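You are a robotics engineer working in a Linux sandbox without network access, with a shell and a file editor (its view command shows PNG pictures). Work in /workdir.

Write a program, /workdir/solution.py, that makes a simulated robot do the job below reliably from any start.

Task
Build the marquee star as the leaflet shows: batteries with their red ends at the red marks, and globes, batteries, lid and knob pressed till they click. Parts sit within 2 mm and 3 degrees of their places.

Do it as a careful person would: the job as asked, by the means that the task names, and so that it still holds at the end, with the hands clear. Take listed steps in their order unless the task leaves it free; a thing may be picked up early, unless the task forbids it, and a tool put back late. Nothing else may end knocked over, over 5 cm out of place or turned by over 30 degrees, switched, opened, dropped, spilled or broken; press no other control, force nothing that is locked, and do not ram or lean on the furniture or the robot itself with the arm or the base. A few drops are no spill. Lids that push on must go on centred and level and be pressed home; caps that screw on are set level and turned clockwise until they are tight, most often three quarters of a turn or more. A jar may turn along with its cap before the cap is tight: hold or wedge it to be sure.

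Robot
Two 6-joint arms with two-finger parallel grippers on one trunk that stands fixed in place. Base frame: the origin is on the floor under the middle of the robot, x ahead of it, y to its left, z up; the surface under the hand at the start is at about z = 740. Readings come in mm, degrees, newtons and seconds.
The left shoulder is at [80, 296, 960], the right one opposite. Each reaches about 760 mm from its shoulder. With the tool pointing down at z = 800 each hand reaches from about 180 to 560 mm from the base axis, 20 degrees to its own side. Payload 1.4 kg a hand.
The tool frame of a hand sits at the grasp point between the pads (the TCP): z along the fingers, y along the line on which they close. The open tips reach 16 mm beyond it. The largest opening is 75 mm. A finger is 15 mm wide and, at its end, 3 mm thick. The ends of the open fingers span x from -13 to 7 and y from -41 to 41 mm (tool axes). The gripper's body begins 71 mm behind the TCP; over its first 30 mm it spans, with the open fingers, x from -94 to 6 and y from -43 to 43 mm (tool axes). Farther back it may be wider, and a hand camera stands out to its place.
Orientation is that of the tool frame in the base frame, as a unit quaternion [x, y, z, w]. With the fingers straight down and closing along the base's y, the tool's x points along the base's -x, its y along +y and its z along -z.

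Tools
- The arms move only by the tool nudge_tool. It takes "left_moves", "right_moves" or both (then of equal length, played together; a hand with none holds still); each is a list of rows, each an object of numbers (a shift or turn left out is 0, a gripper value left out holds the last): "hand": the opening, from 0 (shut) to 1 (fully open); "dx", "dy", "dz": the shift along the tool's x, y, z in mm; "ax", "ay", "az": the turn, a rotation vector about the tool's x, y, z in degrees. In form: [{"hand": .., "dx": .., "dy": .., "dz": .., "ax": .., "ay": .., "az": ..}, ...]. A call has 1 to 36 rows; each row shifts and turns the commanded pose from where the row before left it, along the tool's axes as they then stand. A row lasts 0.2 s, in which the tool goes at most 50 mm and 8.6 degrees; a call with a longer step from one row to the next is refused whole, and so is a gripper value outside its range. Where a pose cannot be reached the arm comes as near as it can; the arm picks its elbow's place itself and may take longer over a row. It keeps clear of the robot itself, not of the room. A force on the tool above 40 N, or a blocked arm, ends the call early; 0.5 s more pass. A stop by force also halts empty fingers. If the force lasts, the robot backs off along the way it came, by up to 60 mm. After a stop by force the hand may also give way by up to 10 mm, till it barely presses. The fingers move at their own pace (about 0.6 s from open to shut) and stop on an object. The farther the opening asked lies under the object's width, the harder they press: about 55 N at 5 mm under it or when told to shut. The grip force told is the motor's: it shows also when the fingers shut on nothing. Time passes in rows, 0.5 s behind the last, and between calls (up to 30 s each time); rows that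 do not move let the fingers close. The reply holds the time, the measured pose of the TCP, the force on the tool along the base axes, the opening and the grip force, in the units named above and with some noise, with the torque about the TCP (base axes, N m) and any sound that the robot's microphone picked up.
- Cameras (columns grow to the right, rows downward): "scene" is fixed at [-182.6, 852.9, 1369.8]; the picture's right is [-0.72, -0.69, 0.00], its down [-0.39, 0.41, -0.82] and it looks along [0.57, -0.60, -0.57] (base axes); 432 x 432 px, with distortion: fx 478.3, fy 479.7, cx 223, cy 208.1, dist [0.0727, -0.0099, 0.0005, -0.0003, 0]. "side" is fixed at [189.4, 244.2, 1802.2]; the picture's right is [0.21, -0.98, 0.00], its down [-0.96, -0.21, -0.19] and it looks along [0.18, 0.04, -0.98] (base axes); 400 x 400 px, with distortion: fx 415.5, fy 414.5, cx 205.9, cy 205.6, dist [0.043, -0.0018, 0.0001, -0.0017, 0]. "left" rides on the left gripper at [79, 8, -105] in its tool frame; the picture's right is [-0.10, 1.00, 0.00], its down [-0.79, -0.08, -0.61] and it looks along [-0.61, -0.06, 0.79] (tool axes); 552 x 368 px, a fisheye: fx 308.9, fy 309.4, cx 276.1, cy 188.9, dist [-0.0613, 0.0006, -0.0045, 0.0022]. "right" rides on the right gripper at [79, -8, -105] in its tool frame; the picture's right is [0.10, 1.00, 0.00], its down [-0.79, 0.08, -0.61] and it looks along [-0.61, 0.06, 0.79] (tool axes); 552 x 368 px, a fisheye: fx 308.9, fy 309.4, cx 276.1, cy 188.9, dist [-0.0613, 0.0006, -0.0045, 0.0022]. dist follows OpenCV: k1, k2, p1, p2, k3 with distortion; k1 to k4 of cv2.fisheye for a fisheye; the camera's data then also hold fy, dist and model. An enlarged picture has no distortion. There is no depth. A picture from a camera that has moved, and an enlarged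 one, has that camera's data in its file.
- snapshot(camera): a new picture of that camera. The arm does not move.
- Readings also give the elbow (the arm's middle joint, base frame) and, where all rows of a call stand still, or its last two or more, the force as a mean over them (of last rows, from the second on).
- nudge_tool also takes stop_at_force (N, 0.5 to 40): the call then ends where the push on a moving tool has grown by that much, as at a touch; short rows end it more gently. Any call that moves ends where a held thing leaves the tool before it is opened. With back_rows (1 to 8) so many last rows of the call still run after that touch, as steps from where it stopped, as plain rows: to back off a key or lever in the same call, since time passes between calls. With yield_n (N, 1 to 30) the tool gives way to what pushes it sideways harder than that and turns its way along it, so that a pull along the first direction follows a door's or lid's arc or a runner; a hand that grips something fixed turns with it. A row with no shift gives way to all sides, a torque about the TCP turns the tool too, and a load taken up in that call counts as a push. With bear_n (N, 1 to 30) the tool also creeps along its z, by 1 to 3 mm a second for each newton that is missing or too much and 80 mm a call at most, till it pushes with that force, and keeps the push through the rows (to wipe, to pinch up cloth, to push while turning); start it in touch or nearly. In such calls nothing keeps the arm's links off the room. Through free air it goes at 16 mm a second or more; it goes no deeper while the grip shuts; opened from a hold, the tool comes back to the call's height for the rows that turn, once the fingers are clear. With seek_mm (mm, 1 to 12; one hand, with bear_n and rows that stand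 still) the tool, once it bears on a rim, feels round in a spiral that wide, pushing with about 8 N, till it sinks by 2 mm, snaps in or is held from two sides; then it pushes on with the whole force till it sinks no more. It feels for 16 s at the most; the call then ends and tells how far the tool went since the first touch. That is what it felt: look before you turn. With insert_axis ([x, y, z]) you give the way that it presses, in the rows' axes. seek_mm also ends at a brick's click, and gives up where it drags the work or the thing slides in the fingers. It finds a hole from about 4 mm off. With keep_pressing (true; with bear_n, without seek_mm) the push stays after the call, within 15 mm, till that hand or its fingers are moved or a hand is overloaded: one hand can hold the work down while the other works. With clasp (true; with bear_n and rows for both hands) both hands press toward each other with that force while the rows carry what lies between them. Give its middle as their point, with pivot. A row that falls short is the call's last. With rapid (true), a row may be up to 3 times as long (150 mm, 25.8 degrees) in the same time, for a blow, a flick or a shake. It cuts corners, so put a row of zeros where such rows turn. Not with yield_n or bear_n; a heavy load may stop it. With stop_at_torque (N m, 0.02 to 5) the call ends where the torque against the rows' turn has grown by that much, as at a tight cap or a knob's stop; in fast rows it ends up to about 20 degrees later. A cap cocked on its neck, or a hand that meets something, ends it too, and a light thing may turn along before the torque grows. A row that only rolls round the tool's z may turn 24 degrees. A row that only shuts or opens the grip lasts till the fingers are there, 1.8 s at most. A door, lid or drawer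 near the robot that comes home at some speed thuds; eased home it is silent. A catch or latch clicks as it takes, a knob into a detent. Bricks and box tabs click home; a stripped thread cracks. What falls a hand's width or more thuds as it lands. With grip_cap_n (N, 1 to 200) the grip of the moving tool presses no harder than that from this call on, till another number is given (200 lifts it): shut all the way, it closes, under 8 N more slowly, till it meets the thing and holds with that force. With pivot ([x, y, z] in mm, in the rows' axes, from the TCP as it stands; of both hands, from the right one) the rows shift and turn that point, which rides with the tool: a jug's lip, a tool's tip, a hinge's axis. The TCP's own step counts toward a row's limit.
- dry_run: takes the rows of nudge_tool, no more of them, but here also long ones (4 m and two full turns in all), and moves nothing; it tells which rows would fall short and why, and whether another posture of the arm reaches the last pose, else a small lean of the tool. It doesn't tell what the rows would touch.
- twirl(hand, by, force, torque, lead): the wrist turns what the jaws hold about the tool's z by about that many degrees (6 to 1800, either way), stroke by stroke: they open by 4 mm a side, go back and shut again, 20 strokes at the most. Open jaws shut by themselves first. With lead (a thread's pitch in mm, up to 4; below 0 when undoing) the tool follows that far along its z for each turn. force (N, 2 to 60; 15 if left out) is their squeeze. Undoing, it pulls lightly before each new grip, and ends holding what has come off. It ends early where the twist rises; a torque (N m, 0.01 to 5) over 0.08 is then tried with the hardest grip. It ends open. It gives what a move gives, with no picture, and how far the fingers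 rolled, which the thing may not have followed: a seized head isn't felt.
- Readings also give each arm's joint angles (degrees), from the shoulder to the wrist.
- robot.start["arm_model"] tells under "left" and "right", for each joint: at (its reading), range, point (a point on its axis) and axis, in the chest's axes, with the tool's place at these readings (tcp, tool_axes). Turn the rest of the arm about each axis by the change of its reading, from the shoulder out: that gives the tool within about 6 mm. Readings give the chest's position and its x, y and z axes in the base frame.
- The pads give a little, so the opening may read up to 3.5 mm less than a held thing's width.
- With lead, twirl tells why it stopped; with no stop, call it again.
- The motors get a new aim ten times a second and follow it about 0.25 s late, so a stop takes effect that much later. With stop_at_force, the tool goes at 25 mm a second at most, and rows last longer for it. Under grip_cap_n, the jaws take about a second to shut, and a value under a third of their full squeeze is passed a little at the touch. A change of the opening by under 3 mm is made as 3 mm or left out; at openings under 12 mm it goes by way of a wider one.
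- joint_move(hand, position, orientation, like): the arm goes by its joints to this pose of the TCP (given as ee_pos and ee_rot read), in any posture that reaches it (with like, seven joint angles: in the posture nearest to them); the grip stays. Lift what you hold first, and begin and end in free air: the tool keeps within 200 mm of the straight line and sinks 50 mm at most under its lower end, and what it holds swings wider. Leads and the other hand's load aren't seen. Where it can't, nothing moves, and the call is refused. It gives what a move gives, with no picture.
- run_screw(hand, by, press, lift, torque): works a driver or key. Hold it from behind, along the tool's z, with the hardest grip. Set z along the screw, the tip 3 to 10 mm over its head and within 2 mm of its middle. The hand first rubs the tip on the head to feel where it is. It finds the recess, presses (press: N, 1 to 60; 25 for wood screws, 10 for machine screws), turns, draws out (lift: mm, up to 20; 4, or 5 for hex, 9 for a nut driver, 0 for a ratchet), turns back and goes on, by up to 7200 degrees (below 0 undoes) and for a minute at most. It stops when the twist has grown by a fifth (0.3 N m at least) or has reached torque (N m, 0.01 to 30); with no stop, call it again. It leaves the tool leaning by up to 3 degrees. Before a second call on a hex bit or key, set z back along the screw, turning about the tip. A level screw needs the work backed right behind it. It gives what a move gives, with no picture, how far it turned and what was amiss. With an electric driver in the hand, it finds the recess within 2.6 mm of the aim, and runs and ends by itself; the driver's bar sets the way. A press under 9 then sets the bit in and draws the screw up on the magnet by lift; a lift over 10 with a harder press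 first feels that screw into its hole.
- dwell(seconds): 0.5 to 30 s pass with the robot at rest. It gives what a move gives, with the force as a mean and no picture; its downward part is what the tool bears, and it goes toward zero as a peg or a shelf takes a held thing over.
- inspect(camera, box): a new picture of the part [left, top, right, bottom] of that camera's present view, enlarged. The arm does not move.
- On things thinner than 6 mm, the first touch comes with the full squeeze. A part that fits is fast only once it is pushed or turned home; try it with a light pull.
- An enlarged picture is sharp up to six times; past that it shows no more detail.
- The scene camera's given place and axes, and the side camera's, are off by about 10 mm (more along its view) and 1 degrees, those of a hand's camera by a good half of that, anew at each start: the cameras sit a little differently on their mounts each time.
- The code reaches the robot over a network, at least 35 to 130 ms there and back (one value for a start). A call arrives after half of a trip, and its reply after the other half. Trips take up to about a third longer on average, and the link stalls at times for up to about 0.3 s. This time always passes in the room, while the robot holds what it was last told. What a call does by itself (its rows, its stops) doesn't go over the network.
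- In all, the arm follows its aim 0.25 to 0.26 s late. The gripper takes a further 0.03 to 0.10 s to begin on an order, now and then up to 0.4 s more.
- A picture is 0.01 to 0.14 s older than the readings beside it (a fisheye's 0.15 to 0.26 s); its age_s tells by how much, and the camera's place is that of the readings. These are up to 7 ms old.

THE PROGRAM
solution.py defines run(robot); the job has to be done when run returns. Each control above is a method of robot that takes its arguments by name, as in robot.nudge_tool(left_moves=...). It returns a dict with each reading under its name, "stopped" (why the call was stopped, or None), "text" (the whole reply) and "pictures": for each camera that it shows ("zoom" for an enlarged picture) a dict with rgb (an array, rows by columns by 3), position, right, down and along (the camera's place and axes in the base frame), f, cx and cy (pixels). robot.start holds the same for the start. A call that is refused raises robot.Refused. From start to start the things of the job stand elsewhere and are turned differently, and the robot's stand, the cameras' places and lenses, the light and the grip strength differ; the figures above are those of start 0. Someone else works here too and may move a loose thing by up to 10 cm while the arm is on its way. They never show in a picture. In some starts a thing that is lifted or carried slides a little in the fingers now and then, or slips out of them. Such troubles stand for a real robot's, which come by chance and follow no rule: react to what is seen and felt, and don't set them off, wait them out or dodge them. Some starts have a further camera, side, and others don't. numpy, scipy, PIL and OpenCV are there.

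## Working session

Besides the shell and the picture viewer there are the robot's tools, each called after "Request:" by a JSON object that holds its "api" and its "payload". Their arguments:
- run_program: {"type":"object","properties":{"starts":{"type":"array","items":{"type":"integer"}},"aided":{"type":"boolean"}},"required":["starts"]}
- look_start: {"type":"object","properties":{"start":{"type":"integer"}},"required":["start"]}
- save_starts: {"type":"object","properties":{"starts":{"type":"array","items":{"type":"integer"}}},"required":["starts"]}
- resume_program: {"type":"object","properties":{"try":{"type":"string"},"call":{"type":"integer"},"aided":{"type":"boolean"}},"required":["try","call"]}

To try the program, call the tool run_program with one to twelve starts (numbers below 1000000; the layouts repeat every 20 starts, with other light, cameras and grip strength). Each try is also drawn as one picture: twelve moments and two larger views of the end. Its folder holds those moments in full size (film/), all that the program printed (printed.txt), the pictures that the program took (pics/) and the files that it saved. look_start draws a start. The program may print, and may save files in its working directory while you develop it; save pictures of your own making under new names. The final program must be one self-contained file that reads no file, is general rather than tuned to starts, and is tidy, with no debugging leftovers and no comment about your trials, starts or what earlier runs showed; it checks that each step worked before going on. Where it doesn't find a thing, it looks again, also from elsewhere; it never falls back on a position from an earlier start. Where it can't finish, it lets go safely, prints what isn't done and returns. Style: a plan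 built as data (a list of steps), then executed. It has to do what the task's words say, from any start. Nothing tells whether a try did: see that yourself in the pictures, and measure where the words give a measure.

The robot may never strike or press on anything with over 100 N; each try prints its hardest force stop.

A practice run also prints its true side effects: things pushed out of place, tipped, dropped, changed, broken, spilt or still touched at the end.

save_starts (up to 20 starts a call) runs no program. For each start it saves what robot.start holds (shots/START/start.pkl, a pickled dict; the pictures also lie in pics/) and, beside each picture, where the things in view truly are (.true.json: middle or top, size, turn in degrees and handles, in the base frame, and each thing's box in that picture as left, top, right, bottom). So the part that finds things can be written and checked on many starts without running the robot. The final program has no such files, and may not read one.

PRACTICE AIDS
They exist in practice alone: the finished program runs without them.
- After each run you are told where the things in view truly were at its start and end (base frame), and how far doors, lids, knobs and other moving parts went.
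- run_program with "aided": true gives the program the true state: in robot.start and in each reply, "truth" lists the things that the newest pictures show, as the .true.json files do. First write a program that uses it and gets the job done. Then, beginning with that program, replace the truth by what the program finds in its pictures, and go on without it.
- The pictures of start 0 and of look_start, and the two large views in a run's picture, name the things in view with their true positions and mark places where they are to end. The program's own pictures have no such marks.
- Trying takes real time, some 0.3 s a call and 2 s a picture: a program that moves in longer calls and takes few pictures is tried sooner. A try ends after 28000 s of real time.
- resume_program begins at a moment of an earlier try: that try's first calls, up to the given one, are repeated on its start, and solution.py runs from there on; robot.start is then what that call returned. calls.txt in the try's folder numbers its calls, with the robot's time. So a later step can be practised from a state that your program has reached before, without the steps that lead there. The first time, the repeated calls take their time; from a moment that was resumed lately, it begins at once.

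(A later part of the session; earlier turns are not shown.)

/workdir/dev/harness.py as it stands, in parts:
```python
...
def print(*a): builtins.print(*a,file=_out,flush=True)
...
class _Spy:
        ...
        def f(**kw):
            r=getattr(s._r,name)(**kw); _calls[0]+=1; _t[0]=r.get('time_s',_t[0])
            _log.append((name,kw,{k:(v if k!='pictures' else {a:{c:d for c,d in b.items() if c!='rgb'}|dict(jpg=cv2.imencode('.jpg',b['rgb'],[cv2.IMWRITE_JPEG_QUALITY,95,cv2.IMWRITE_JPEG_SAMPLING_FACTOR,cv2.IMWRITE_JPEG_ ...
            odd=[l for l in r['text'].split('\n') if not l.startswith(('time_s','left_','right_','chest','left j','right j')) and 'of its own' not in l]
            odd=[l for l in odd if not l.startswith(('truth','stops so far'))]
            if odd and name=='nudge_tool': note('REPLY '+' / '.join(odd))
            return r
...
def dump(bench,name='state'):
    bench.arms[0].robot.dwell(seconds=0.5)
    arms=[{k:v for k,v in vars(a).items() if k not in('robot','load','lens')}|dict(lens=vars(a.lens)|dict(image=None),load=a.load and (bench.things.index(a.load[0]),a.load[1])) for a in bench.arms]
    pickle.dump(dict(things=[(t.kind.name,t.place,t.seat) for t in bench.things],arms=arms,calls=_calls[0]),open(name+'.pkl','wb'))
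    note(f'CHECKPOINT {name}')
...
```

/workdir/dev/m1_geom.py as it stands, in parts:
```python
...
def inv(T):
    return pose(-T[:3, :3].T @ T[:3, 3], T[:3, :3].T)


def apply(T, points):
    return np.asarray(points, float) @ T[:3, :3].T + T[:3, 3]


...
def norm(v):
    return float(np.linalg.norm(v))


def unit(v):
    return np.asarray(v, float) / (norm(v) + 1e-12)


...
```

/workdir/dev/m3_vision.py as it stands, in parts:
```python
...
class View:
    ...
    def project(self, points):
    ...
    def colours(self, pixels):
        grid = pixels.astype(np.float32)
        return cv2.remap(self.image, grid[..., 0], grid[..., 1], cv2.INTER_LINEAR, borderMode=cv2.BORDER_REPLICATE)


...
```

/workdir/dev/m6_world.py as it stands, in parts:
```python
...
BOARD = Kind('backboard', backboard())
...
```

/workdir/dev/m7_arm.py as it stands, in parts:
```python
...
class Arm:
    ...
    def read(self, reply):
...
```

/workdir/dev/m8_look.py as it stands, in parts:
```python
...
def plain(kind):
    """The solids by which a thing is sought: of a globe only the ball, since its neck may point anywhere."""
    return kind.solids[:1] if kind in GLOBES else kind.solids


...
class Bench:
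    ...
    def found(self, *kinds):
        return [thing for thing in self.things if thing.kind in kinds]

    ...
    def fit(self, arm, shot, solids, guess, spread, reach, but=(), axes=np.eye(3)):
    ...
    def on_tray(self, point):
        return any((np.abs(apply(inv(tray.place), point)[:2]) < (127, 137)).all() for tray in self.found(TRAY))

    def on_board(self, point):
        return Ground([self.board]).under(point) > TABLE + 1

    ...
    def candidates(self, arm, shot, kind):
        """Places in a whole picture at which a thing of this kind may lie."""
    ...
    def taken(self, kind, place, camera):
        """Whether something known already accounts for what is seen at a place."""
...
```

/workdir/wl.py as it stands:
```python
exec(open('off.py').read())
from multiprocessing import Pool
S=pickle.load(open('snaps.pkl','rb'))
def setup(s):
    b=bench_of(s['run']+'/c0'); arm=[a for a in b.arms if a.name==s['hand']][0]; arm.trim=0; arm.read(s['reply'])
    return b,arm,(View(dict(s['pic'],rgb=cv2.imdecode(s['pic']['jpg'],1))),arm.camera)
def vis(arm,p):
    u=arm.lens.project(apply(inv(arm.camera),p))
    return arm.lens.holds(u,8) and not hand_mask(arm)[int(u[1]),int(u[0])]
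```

```bash
cd /workdir && cat dev/m3_vision.py && cat off.py
```

```text
# ----------------------------------------------------------------------------
# Pictures: the outlines of the models are fitted to the edges in them
# ----------------------------------------------------------------------------

class View:
    """A picture with its lens. Points are given in the camera's frame (right, down, along)."""

    def __init__(self, picture):
        self.image = np.asarray(picture['rgb'], np.float32)
        self.size = np.array(self.image.shape[1::-1])
        self.focal = np.array([picture['f'], picture.get('fy', picture['f'])])
        self.centre = np.array([picture['cx'], picture['cy']])
        self.fisheye = picture.get('model') == 'fisheye'
        self.bend = picture.get('dist', np.zeros(4))

    def stretch(self, angle):
        return angle * (1 + sum(k * angle ** (2 * i + 2) for i, k in enumerate(self.bend[:4])))

    def project(self, points):
        points = np.asarray(points, float)
        if self.fisheye:
            off = np.hypot(points[..., :1], points[..., 1:2]) + 1e-9
            flat = points[..., :2] / off * self.stretch(np.minimum(np.arctan2(off, points[..., 2:]), 1.3))
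        else:
            flat = points[..., :2] / np.maximum(points[..., 2:], 1e-3)
        return flat * self.focal + self.centre

    def rays(self, pixels):
        flat = (np.asarray(pixels, float) - self.centre) / self.focal
        off = np.hypot(flat[..., :1], flat[..., 1:]) + 1e-9
        table = np.linspace(0, 1.3, 300)
        angle = np.interp(off, self.stretch(table), table) if self.fisheye else np.arctan(off)
        return np.concatenate([flat / off * np.sin(angle), np.cos(angle)], -1)

    def holds(self, pixels, margin=0.0):
        inside = ((pixels >= margin) & (pixels <= self.size - 1 - margin)).all(-1)
        return inside & (np.linalg.norm((pixels - self.centre) / self.focal, axis=-1) < 0.93 if self.fisheye else True)

    def colours(self, pixels):
        grid = pixels.astype(np.float32)
        return cv2.remap(self.image, grid[..., 0], grid[..., 1], cv2.INTER_LINEAR, borderMode=cv2.BORDER_REPLICATE)


def cast(bodies, rays):
    """For each ray, the number of the first solid met among all bodies' solids, or -1."""
    nearest, first, number = np.full(len(rays), np.inf), np.full(len(rays), -1), 0
    for solids, place in bodies:
        eye, local = inv(place)[:3, 3], rays @ place[:3, :3]
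        to = np.array([solid.middle for solid in solids]) - eye
        reached = (to @ local.T) ** 2 >= ((to * to).sum(1) - [solid.radius ** 2 for solid in solids])[:, None]
        for i in np.flatnonzero(reached.any(1)):
            near = np.flatnonzero(reached[i])
            depth = solids[i].depths(eye, local[near])
            closer = depth < nearest[near]
            nearest[near[closer]], first[near[closer]] = depth[closer], number + i
        number += len(solids)
    return first


def cover(view, bodies):
    """The pixels that some bodies hide, with a margin."""
    columns, rows = view.size // 4
    pixels = np.mgrid[:rows, :columns].reshape(2, -1).T[:, ::-1] * 4 + 1.5
    hit = cast(bodies, view.rays(pixels)).reshape(rows, columns) >= 0
    return cv2.resize(cv2.dilate(hit.astype(np.uint8), np.ones((5, 5))), view.size) > 0


def trace(view, solid, place, spacing):
    """Points along a solid's outline (its own frame), their pixels and the outward normals there."""
    corners = solid.corners(inv(place)[:3, 3])
    seen = apply(place, corners)
    if seen[:, 2].min() < 3:
        return np.zeros((0, 3)), np.zeros((0, 2)), np.zeros((0, 2))
    flat = seen[:, :2] / seen[:, 2:] * view.focal[0]
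    ring = cv2.convexHull(flat.astype(np.float32), returnPoints=False)[:, 0]
    after = np.roll(ring, -1)
    lengths = np.linalg.norm(flat[after] - flat[ring], axis=1) + 1e-9
    ends = np.cumsum(lengths)
    count = int(np.clip(ends[-1] / spacing, 8, 600))
    at = (np.arange(count) + 0.5) * ends[-1] / count
    side = np.searchsorted(ends, at)
    a, b = ring[side], after[side]
    share = 1 - (ends[side] - at) / lengths[side]
    share = share * seen[a, 2] / (share * seen[a, 2] + (1 - share) * seen[b, 2])
    points = corners[a] + share[:, None] * (corners[b] - corners[a])
    pixels = view.project(apply(place, points))
    tangent = view.project(apply(place, points + 1e-3 * (corners[b] - corners[a]))) - pixels
    normals = np.c_[tangent[:, 1], -tangent[:, 0]] / (np.linalg.norm(tangent, axis=1)[:, None] + 1e-15)
    keep = view.holds(pixels, 3)
    return points[keep], pixels[keep], normals[keep]


def tone(colours):
    return np.log(np.asarray(colours, np.float32) + 12)


def hue(tones):
    return tones - tones.mean(-1, keepdims=True)


def likeness(steps, expected):
    """How well steps of tone (last axis: the colours) match the expected one, from 0 to 1.

    The more two paints differ in hue, the less it counts which of them is lit more brightly.
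    """
    light = expected.mean(-1, keepdims=True)
    tint = np.linalg.norm(hue(expected), axis=-1, keepdims=True)
    dimming = 1 - np.clip(np.abs(light) / (2.5 * tint + 1e-6), 0.2, 1)
    steps, expected = steps - dimming * steps.mean(-1, keepdims=True), expected - dimming * light
    size = np.linalg.norm(expected, axis=-1) + 1e-6
    agree = np.maximum((steps * expected).sum(-1), 0) / size
    strength = agree / size * (agree / (np.linalg.norm(steps, axis=-1) + 1e-6)) ** 3
    return strength / (strength + 0.35)


class Outline:
    """The visible edges of a model, each with the step of tone that is expected across it."""

    def __init__(self, view, solids, place, others=(), backdrop='table', spacing=4.0):
        traced = [(i, *trace(view, s, place, spacing)) for i, s in enumerate(solids) if s.traced]
        owner = np.concatenate([np.full(len(t[1]), t[0]) for t in traced])
        points, pixels, normals = (np.concatenate([t[k] for t in traced]) for k in (1, 2, 3))
        bodies = [(solids, place), *others]
        paints = np.array([s.paint for body, _ in bodies for s in body] + [backdrop])
        probes = pixels + np.array([-2.2, -0.3, 0.3, 2.2])[:, None, None] * normals
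        deep, inner, outer, far = cast(bodies, view.rays(probes.reshape(-1, 2))).reshape(4, -1)
        tones = tone([PAINTS[p] for p in paints])
        steps = tones[inner] - tones[outer]
        keep = ((inner == owner) & (paints[deep] == paints[inner]) & (paints[far] == paints[outer])
                & (np.linalg.norm(steps, axis=1) > 0.12))
        self.view, self.tones, self.steps = view, tones[owner[keep]], steps[keep]
        self.shaded = self.steps + np.array([SHADES.get(p, (0, 0, 0)) for p in paints])[inner[keep]]
        self.points, self.pixels, self.normals = points[keep], pixels[keep], normals[keep]

    def __len__(self):
        return len(self.points)

    def hue_miss(self):
        """How far the hue just inside the edges is from that of the paints."""
        off = tone(self.view.colours((self.pixels - 3 * self.normals)[None])[0]) - self.tones
        return norm(np.median(hue(off), axis=0))

    def profiles(self, reach):
        """Colours across each edge, and how well each offset looks like the expected step."""
        offsets = np.arange(-reach - 4, reach + 5.0)
        across = self.pixels[:, None] + offsets[:, None] * self.normals[:, None]
        along = (self.normals[:, ::-1] * [1, -1])[:, None]
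        colours = sum(self.view.colours(across + k * along) for k in (-1.5, 0, 1.5)) / 3
        t = tone(colours)
        steps = (t[:, 1:-7] + t[:, 2:-6] + t[:, 3:-5] - t[:, 5:-3] - t[:, 6:-2] - t[:, 7:-1]) / 3
        score = np.maximum(likeness(steps, self.steps[:, None]), likeness(steps, self.shaded[:, None]))
        unrest = np.linalg.norm(t[:, 8:] - t[:, 6:-2], axis=-1) / (np.linalg.norm(steps, axis=-1) + 0.05)
        return colours, score / (1 + unrest ** 2) * self.view.holds(across[:, 4:-4], 1)

    def find(self, reach):
        """The offset of the best edge along each normal, to a fraction of a pixel, and its quality."""
        colours, score = self.profiles(reach)
        offsets, rows = np.arange(-reach, reach + 1.0), np.arange(len(self))
        peaks = (score >= np.roll(score, 1, 1)) & (score >= np.roll(score, -1, 1))
        best = np.argmax(score * peaks * np.exp(-0.5 * (offsets / (0.8 * reach)) ** 2), axis=1)
        near = colours[rows[:, None], best[:, None] + np.arange(1, 8)]
        rise = np.einsum('nlc,nc->nl', np.diff(near, axis=1), near[:, -2] - near[:, 1])
        rise = np.maximum(rise - 0.15 * rise.max(1, keepdims=True), 1e-9)
        return offsets[best] + rise @ np.arange(-2.5, 3) / rise.sum(1), score[rows, best]

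    def best_shift(self, reach):
        """The shift of the whole outline, within reach pixels, that meets the most edges."""
        pace = max(1, reach // 24)
        score = self.profiles(int(1.5 * reach) + 1)[1]
        score = cv2.dilate(score.astype(np.float32), np.ones((1, 2 * max(pace, reach // 12) + 1)))
        grid = np.arange(-reach, reach + 1, pace)
        shifts = np.stack(np.meshgrid(grid, grid), -1).reshape(-1, 2)
        columns = np.rint(self.normals @ shifts.T).astype(int) + score.shape[1] // 2
        total = np.take_along_axis(score, columns, 1).mean(0) * (1 - 0.1 * (shifts ** 2).sum(1) / reach ** 2)
        return shifts[np.argmax(total)]


class Fit:
    """A model's pose, found in a picture from a guess that may be off by reach (mm).

    spread says how far it may shift (mm) and turn (degrees) along the given axes. share is the part of the
    expected edges that the picture bears out, length how much edge there was to see (mm). Blur may swell
    or shrink the whole outline a little, which is the seventh unknown.
    """

    def __init__(self, view, camera, solids, guess, spread, others=(), reach=4.0, axes=np.eye(3)):
        self.place, self.share, self.length, self.support, self.hue_miss = guess, 0.0, 0.0, -np.inf, np.inf
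        self.necks = None
        back = inv(camera)
        others = [(body, back @ place) for body, place in others]
        outline = Outline(view, solids, back @ guess, others)
        if len(outline) < 10:
            return
        frame = pose(apply(guess, outline.points.mean(0)), axes)
        before, after = back @ frame, inv(frame) @ guess
        middle = before[:3, 3]
        across = view.project(middle + swing(UP, middle).T[:2]) - view.project(middle)
        scale = np.sqrt(abs(np.linalg.det(across)))
        prior, x = np.diag(1 / np.r_[spread, 0.2 + 0.06 * scale] ** 2), np.zeros(7)
        reach = int(np.clip(reach * scale, 3, 160))
        if reach > 8:
            aim = view.rays(view.project(middle) + outline.best_shift(reach)) * norm(middle)
            x[:3] = before[:3, :3].T @ (aim - middle)
            reach = max(6, reach // 2)
        for reach in (reach, max(4, reach // 2), max(4, reach // 4), 3):
            outline = Outline(view, solids, before @ twist(x) @ after, others)
            if len(outline) < 10:
                return
            offsets, quality = outline.find(reach)
            targets = outline.pixels + offsets[:, None] * outline.normals
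            worth = np.clip((quality - 0.15) / 0.4, 0, 1) * min(1.0, 60 / len(outline))

            def misses(x):
                pixels = view.project(apply(before @ twist(x) @ after, outline.points))
                return ((pixels - targets) * outline.normals).sum(1) + x[6]

            slopes = np.array([(misses(x + e) - misses(x - e)) / 0.02 for e in 0.01 * np.eye(7)]).T
            for width in reach * np.array([0.6, 0.4, 0.3, 0.25]):
                miss = misses(x)
                weight = worth / (1 + (miss / width) ** 2) ** 2 / (0.3 + 0.08 * reach) ** 2
                stiffness = slopes.T @ (weight[:, None] * slopes) + prior
                x = x - np.linalg.solve(stiffness, slopes.T @ (weight * miss) + prior @ x)
        good = (np.abs(misses(x)) < max(1.3, 0.25 * scale)) & (quality > 0.2)
        self.place, self.share, self.length = frame @ twist(x) @ after, float(good.mean()), 4.0 * len(outline) / scale
        self.support, self.hue_miss = (2 * self.share - 1) * self.length, outline.hue_miss()
        self.outline, self.good, self.shot = outline, good, (view, camera)  # dev


def sharp_edges(view, blur):
    """For 16 directions, the steps of tone that are crisp. The soft edge of a shadow doesn't count."""
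    fine, coarse = ([cv2.Sobel(cv2.GaussianBlur(tone(view.image), (0, 0), width), -1, *order, scale=blur / 3)
                     for order in ((1, 0), (0, 1))] for width in (blur, 3.5 * blur))
    dx, dy = (a - b for a, b in zip(fine, coarse))
    crisp = np.linalg.norm(np.hypot(*fine), axis=-1) > np.linalg.norm(np.hypot(*coarse), axis=-1)
    size, maps = np.linalg.norm(np.hypot(dx, dy), axis=-1) + 1e-4, []
    for cos, sin in polar(1, np.arange(16) * 180 / 16).T.tolist():
        step = np.linalg.norm(dx * cos + dy * sin, axis=-1)
        maps.append(cv2.dilate(step * (step / size) ** 10 * crisp, disc(round(1.5 * blur))))
    return np.array(maps)


def neck_evidence(view, centre, paint, axes, hidden):
    """For each way that the axis of a globe may point, how much of its neck's outline the picture shows (mm).

    The neck must have the globe's hue, and if it points toward the camera it must show its dark bore.
    """
    def at(points):
        columns, rows = np.moveaxis(np.clip(view.project(points) + 0.5, 0, view.size - 1).astype(int), -1, 0)
        return rows, columns

    sight, scale = unit(centre), norm(view.project(centre + swing(UP, centre)[:, 0]) - view.project(centre))
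    across, facing = np.cross(axes, sight), axes @ sight
    across /= np.linalg.norm(across, axis=1)[:, None] + 1e-9
    frames = np.stack([-axes, across, np.cross(axes, across) * -np.sign(facing)[:, None]], 1)
    side = np.array([(depth, NECK, 0) for depth in np.arange(8, NECK_END, 1.5)])
    end = [(NECK_END, *polar(NECK, a)) for a in range(0, 181, 10)]
    points = centre + np.r_[side, end, side[::-1] * [1, -1, 1]] @ frames
    along, middles = np.diff(view.project(points), axis=1), (points[:, 1:] + points[:, :-1]) / 2
    beyond = np.linalg.norm(np.cross(middles, sight), axis=-1) / (middles @ sight) * norm(centre) > BALL + 0.7
    turns = np.rint(np.arctan2(along[..., 0], -along[..., 1]) / np.pi * 16).astype(int) % 16
    step, tones = sharp_edges(view, max(1.0, 0.2 * scale))[(turns, *at(middles))], tone(view.image)
    inside = at(0.87 * middles + 0.13 * (centre - 10 * axes[:, None]))
    alien = np.clip(5 * np.linalg.norm(hue(tones[inside] - tone(PAINTS[paint])), axis=-1) - 1.5, 0, 1)
    grain = max(np.median(step[beyond]), 0.01)
    worth = (step / (step + 4 * grain) - 0.36 - 0.7 * alien) * beyond * ~hidden[at(middles)]
    face = at(centre + np.array([(NECK_END, *polar(r, a)) for r in (4, 7.4) for a in range(0, 360, 45)]) @ frames)
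    light = tones[face].mean(-1)
    darker = (np.clip(light[:, 8:] - light[:, :8], -0.5, 0.5) - 0.2) * ~(hidden[face][:, 8:] | hidden[face][:, :8])
    bore = 30 * darker.mean(1) * np.clip(4 * facing - 0.5, 0, 1)
    return (worth * np.linalg.norm(along, axis=-1)).sum(1) / scale + bore


def scan(view, camera, solids, period, floor, backdrop, hidden, count):
    """Likely poses of a model that lies level anywhere in the picture, by laying its plan over a plan view."""
    size = max(norm(s.middle[:2]) + s.radius for s in solids)
    cell = float(np.clip(size / 30, 1.3, 4.0))
    above = View({'rgb': np.zeros((1000, 1000, 3)), 'f': 1e4, 'cx': 500, 'cy': 500})
    plan = Outline(above, solids, pose([0, 0, 5e3], rx(180)), backdrop=backdrop, spacing=max(4, size / 4))
    low = plan.points[:, 2] < plan.points[:, 2].min() + 25
    points, normals, steps = plan.points[low], plan.normals[low] * [1, -1], plan.steps[low]
    height = floor + points[:, 2].mean()

    corner = np.maximum(camera[:2, 3] - 520, WORKTOP[0])
    shape = ((np.minimum(camera[:2, 3] + 520, WORKTOP[1]) - corner) / cell).astype(int)
    ground = np.concatenate([corner + cell * np.moveaxis(np.indices(shape), 0, -1), np.full((*shape, 1), height)], -1)
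    pixels = view.project(apply(inv(camera), ground))
    clear = view.holds(pixels, 2)
    clear[clear] = ~hidden[tuple(pixels[clear].astype(int).T[::-1])]
    if not clear.any():
        return []
    window = tuple(slice(i.min(), i.max() + 1) for i in np.nonzero(clear))
    ground, pixels, clear = ground[window], pixels[window], cv2.erode(clear[window].astype(np.uint8), np.ones((5, 5)))
    tones = cv2.GaussianBlur(tone(view.colours(pixels)), (0, 0), 1.2)
    slopes = [cv2.Sobel(tones, -1, *order, scale=0.45) for order in ((0, 1), (1, 0))]
    pad = int(size / cell) + 2
    expected, sort = np.unique(steps.round(3), axis=0, return_inverse=True)

    @functools.cache
    def field(kind, eighth):
        dx, dy = polar(1, 22.5 * eighth).astype(np.float32)
        return np.pad(likeness(-dx * slopes[0] - dy * slopes[1], expected[kind]) * clear, pad)

    yaws = np.linspace(0, period, int(np.ceil(period / max(4, 170 * cell / size))), endpoint=False) if period else [0]
    scores = np.zeros((len(yaws), *clear.shape), np.float32)
    for score, yaw in zip(scores, yaws):
        R = rz(yaw)[:2, :2]
        for (i, j), normal, kind in zip(np.rint(points[:, :2] @ R.T / cell).astype(int) + pad, normals @ R.T, sort):
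            score += field(kind, round(heading(normal) / 22.5) % 16)[i:i + len(clear), j:j + clear.shape[1]]
    best = scores.max(0) / len(points)
    peaks = np.argwhere((best >= cv2.dilate(best, np.ones((9, 9)))) & (best > 0.12))
    peaks = sorted(peaks, key=lambda p: -best[tuple(p)])[:count]
    return [pose([*ground[i, j, :2], floor], rz(yaws[scores[:, i, j].argmax()])) for i, j in peaks]


import json,glob,pickle,os,time,sys
for f in sorted(glob.glob('dev/m[0-9]*.py')): exec(compile(open(f).read(),f,'exec'))
from mont import mont
np.set_printoptions(precision=2, suppress=True, linewidth=200)
if os.path.exists('v/a.png'): os.remove('v/a.png')
def loadpic(f):
    d=json.load(open(f[:-4]+'.json')); d={k:(np.array(v) if isinstance(v,list) else v) for k,v in d.items()}
    d['rgb']=cv2.imread(f)[:,:,::-1].copy(); return d
def campose(p): return pose(p['position'],Rotation.from_matrix(np.array([p[k] for k in('right','down','along')]).T).as_matrix())
def rd(r,h): return pose(r[h+'_ee_pos'],Rotation.from_quat(r[h+'_ee_rot']).as_matrix())
def gam(im,g=0.5): return (255*(im/255.)**g).astype(np.uint8)
def draw(view,camera,fits,s=1.0,g=0.7):
    im=cv2.resize(gam(view.image,g)[:,:,::-1],None,fx=s,fy=s,interpolation=cv2.INTER_CUBIC)
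    for f in fits:
        if f.length:
            for u,ok in zip(view.project(apply(inv(camera)@f.place,f.outline.points)),f.good): cv2.circle(im,tuple(np.int32((u+.5)*s*8-4)),6,(0,255,0) if ok else (0,0,255),-1,cv2.LINE_AA,3)
    return im
def truth(s):
    th={}
    for f in glob.glob(f'shots/{s}/pics/*.true.json'):
        for x in json.load(open(f))['things']: th[(x['name'],tuple(x['centre']))]=x
    return list(th.values())
def true_things(s,tr=None):
    out=[]
    for t in tr or truth(s):
        c=np.array(t['centre']); R=rz(t['yaw']); n=t['name']; foot=t['foot_top_z'][0]
        at=lambda k,off,z: out.append(Thing(k,pose([*(c+R@[*off,0])[:2],z],R)))
        if n=='star backboard': at(BOARD,(0,25.85),740)
        elif n=='globe tray': at(TRAY,(0,0),740); at(HOLDERS,(0,0),740)
        elif n=='star tray': at(TRAY,(0,0),740)
        elif n=='glitter liner': at(LINER,(0,-9.5),c[2]-9.5)
        elif n=='star rim': at(RIM,(0,-10.3),c[2]-13)
        elif n=='battery': at(BATTERY,(0,0),c[2])
        elif n=='battery lid': at(LID,(0,0),foot)
        elif n=='dimmer knob': at(KNOB,(0,0),foot)
        elif n=='marquee leaflet': at(LEAFLET,(0,-96),740)
        elif 'shirt' in n: at(SHIRT,(0,0),740)
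        elif 'globe' in n:
            R=R@ry(t['tilt']); out.append(Thing(PINK_GLOBE if 'pink' in n else WHITE_GLOBE,pose(c+R@[0,0,2.6],R)))
    return out

def read_joints(name,reply):
    angles = np.delete(reply[f'{name}_joint angles'], 2)
    J, miss = jacobian(name, angles), reply[f'{name}_ee_pos'] - tool_at(name, angles)[:3, 3]
    return angles + J.T @ np.linalg.solve(J @ J.T + 11 * np.eye(3), miss)
def fits_of(run):
    L=pickle.load(open(f'runs/{run}/log.pkl','rb')); out={}; last=None; kw0=None; pic=None; tr=None
    for name,kw,r in L:
        if name=='fit': out[kw['n']]=dict(kw,pic=pic,reply=last,hand=kw0['camera'],truth=tr)
        elif name in('inspect','snapshot'): kw0=kw; pic=list(r['pictures'].values())[0]; tr=r.get('truth')
        elif r: last=r
    return out
def view_of(run,f):
    p=f['pic']
    if 'jpg' in p: return View(dict(p,rgb=cv2.imdecode(p['jpg'],1)))
    for q in glob.glob(f"runs/{run}/pics/*.json"):
        d=json.load(open(q))
        if 'f' in d and all(np.allclose(d[k],p[k]) for k in('f','cx','cy','position')): return View(loadpic(q[:-5]+'.png'))
def note(*a,**k): pass
def bench_of(f):
    st=pickle.load(open(f'runs/{f}.pkl','rb')); K={k.name:k for k in [*STOCK,HOLDERS,STAND]}
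    b=Builder.__new__(Builder); b.things=[]; b.lost=[]; b.done=[]; b.arms=[]; b.cleared=True; b.odds={k:np.ones(len(SEARCH_GRID)) for k in STOCK}
    for n,p,s in st['things']: t=Thing(K[n],p); t.seat=s; b.things.append(t)
    for d in st['arms']:
        a=Arm.__new__(Arm); vars(a).update(d); a.lens=View.__new__(View); vars(a.lens).update(d['lens']); a.load=None; b.arms.append(a)
    return b
```

```bash
cd /workdir && cat > wg.py <<'E'
exec(open('wl.py').read())
print(len(S), S[0].keys())
def job(s):
    T=[t for t in s['truth'] or [] if 'globe' in t['name'] and 'white' in t['name']]
    b,arm,shot=setup(s)
    if not b.found(BOARD): return []
    cs=[np.array(t['centre']) for t in T]
    bare=[c for c in cs if not b.on_tray(c) and not b.on_board(c) and vis(arm,c)]
    # pretend that the bare ones are missing
    b.things=[t for t in b.things if not (t.kind is WHITE_GLOBE and not b.on_tray(t.position))]
    kind=WHITE_GLOBE; reach=5; out=[]
    fits=[b.fit(arm,shot,plain(kind),p,[5,5,3,.75,.75,10],5) for p in b.candidates(arm,shot,kind) if not b.taken(kind,p,shot[1])]
    view,cam=shot
    seen=[]
    for r in sorted(fits,key=lambda f:-f.support):
        at=r.place[:3,3]
        if r.share>.5 and r.length>1.5*kind.radius and r.hue_miss<.5 and all(norm(at-o)>10 for o in seen) and not b.taken(kind,r.place,cam):
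            seen.append(at)
            d=min([norm(np.cross(c-at,unit(at-cam[:3,3]))) for c in cs]+[999])
            px=view.project(apply(inv(cam),at+np.mgrid[-6:7:3,-6:7:3,0:1].reshape(3,-1).T))
            inner=np.median(view.colours(px[None])[0],0)
            out.append(dict(run=s['run'],call=s['call'],rank=len(seen),true=d<14,share=r.share,length=r.length,hue=r.hue_miss,inner=inner,at=at,p90=np.percentile(view.image.mean(-1),90),dist=norm(at-cam[:3,3])))
    miss=[c for c in bare if all(norm(np.cross(c-o,unit(o-cam[:3,3])))>14 for o in seen)]
    return out+[dict(run=s['run'],call=s['call'],missed=c,dist=norm(c-cam[:3,3])) for c in miss]
t=time.time()
R=[x for r in Pool(2).map(job,S) for x in r]
pickle.dump(R,open('wg.pkl','wb')); print(time.time()-t)
E
timeout 570 python3 wg.py
```

```text
581 dict_keys(['run', 'call', 'hand', 'pic', 'reply', 'truth'])
284.8441343307495
```

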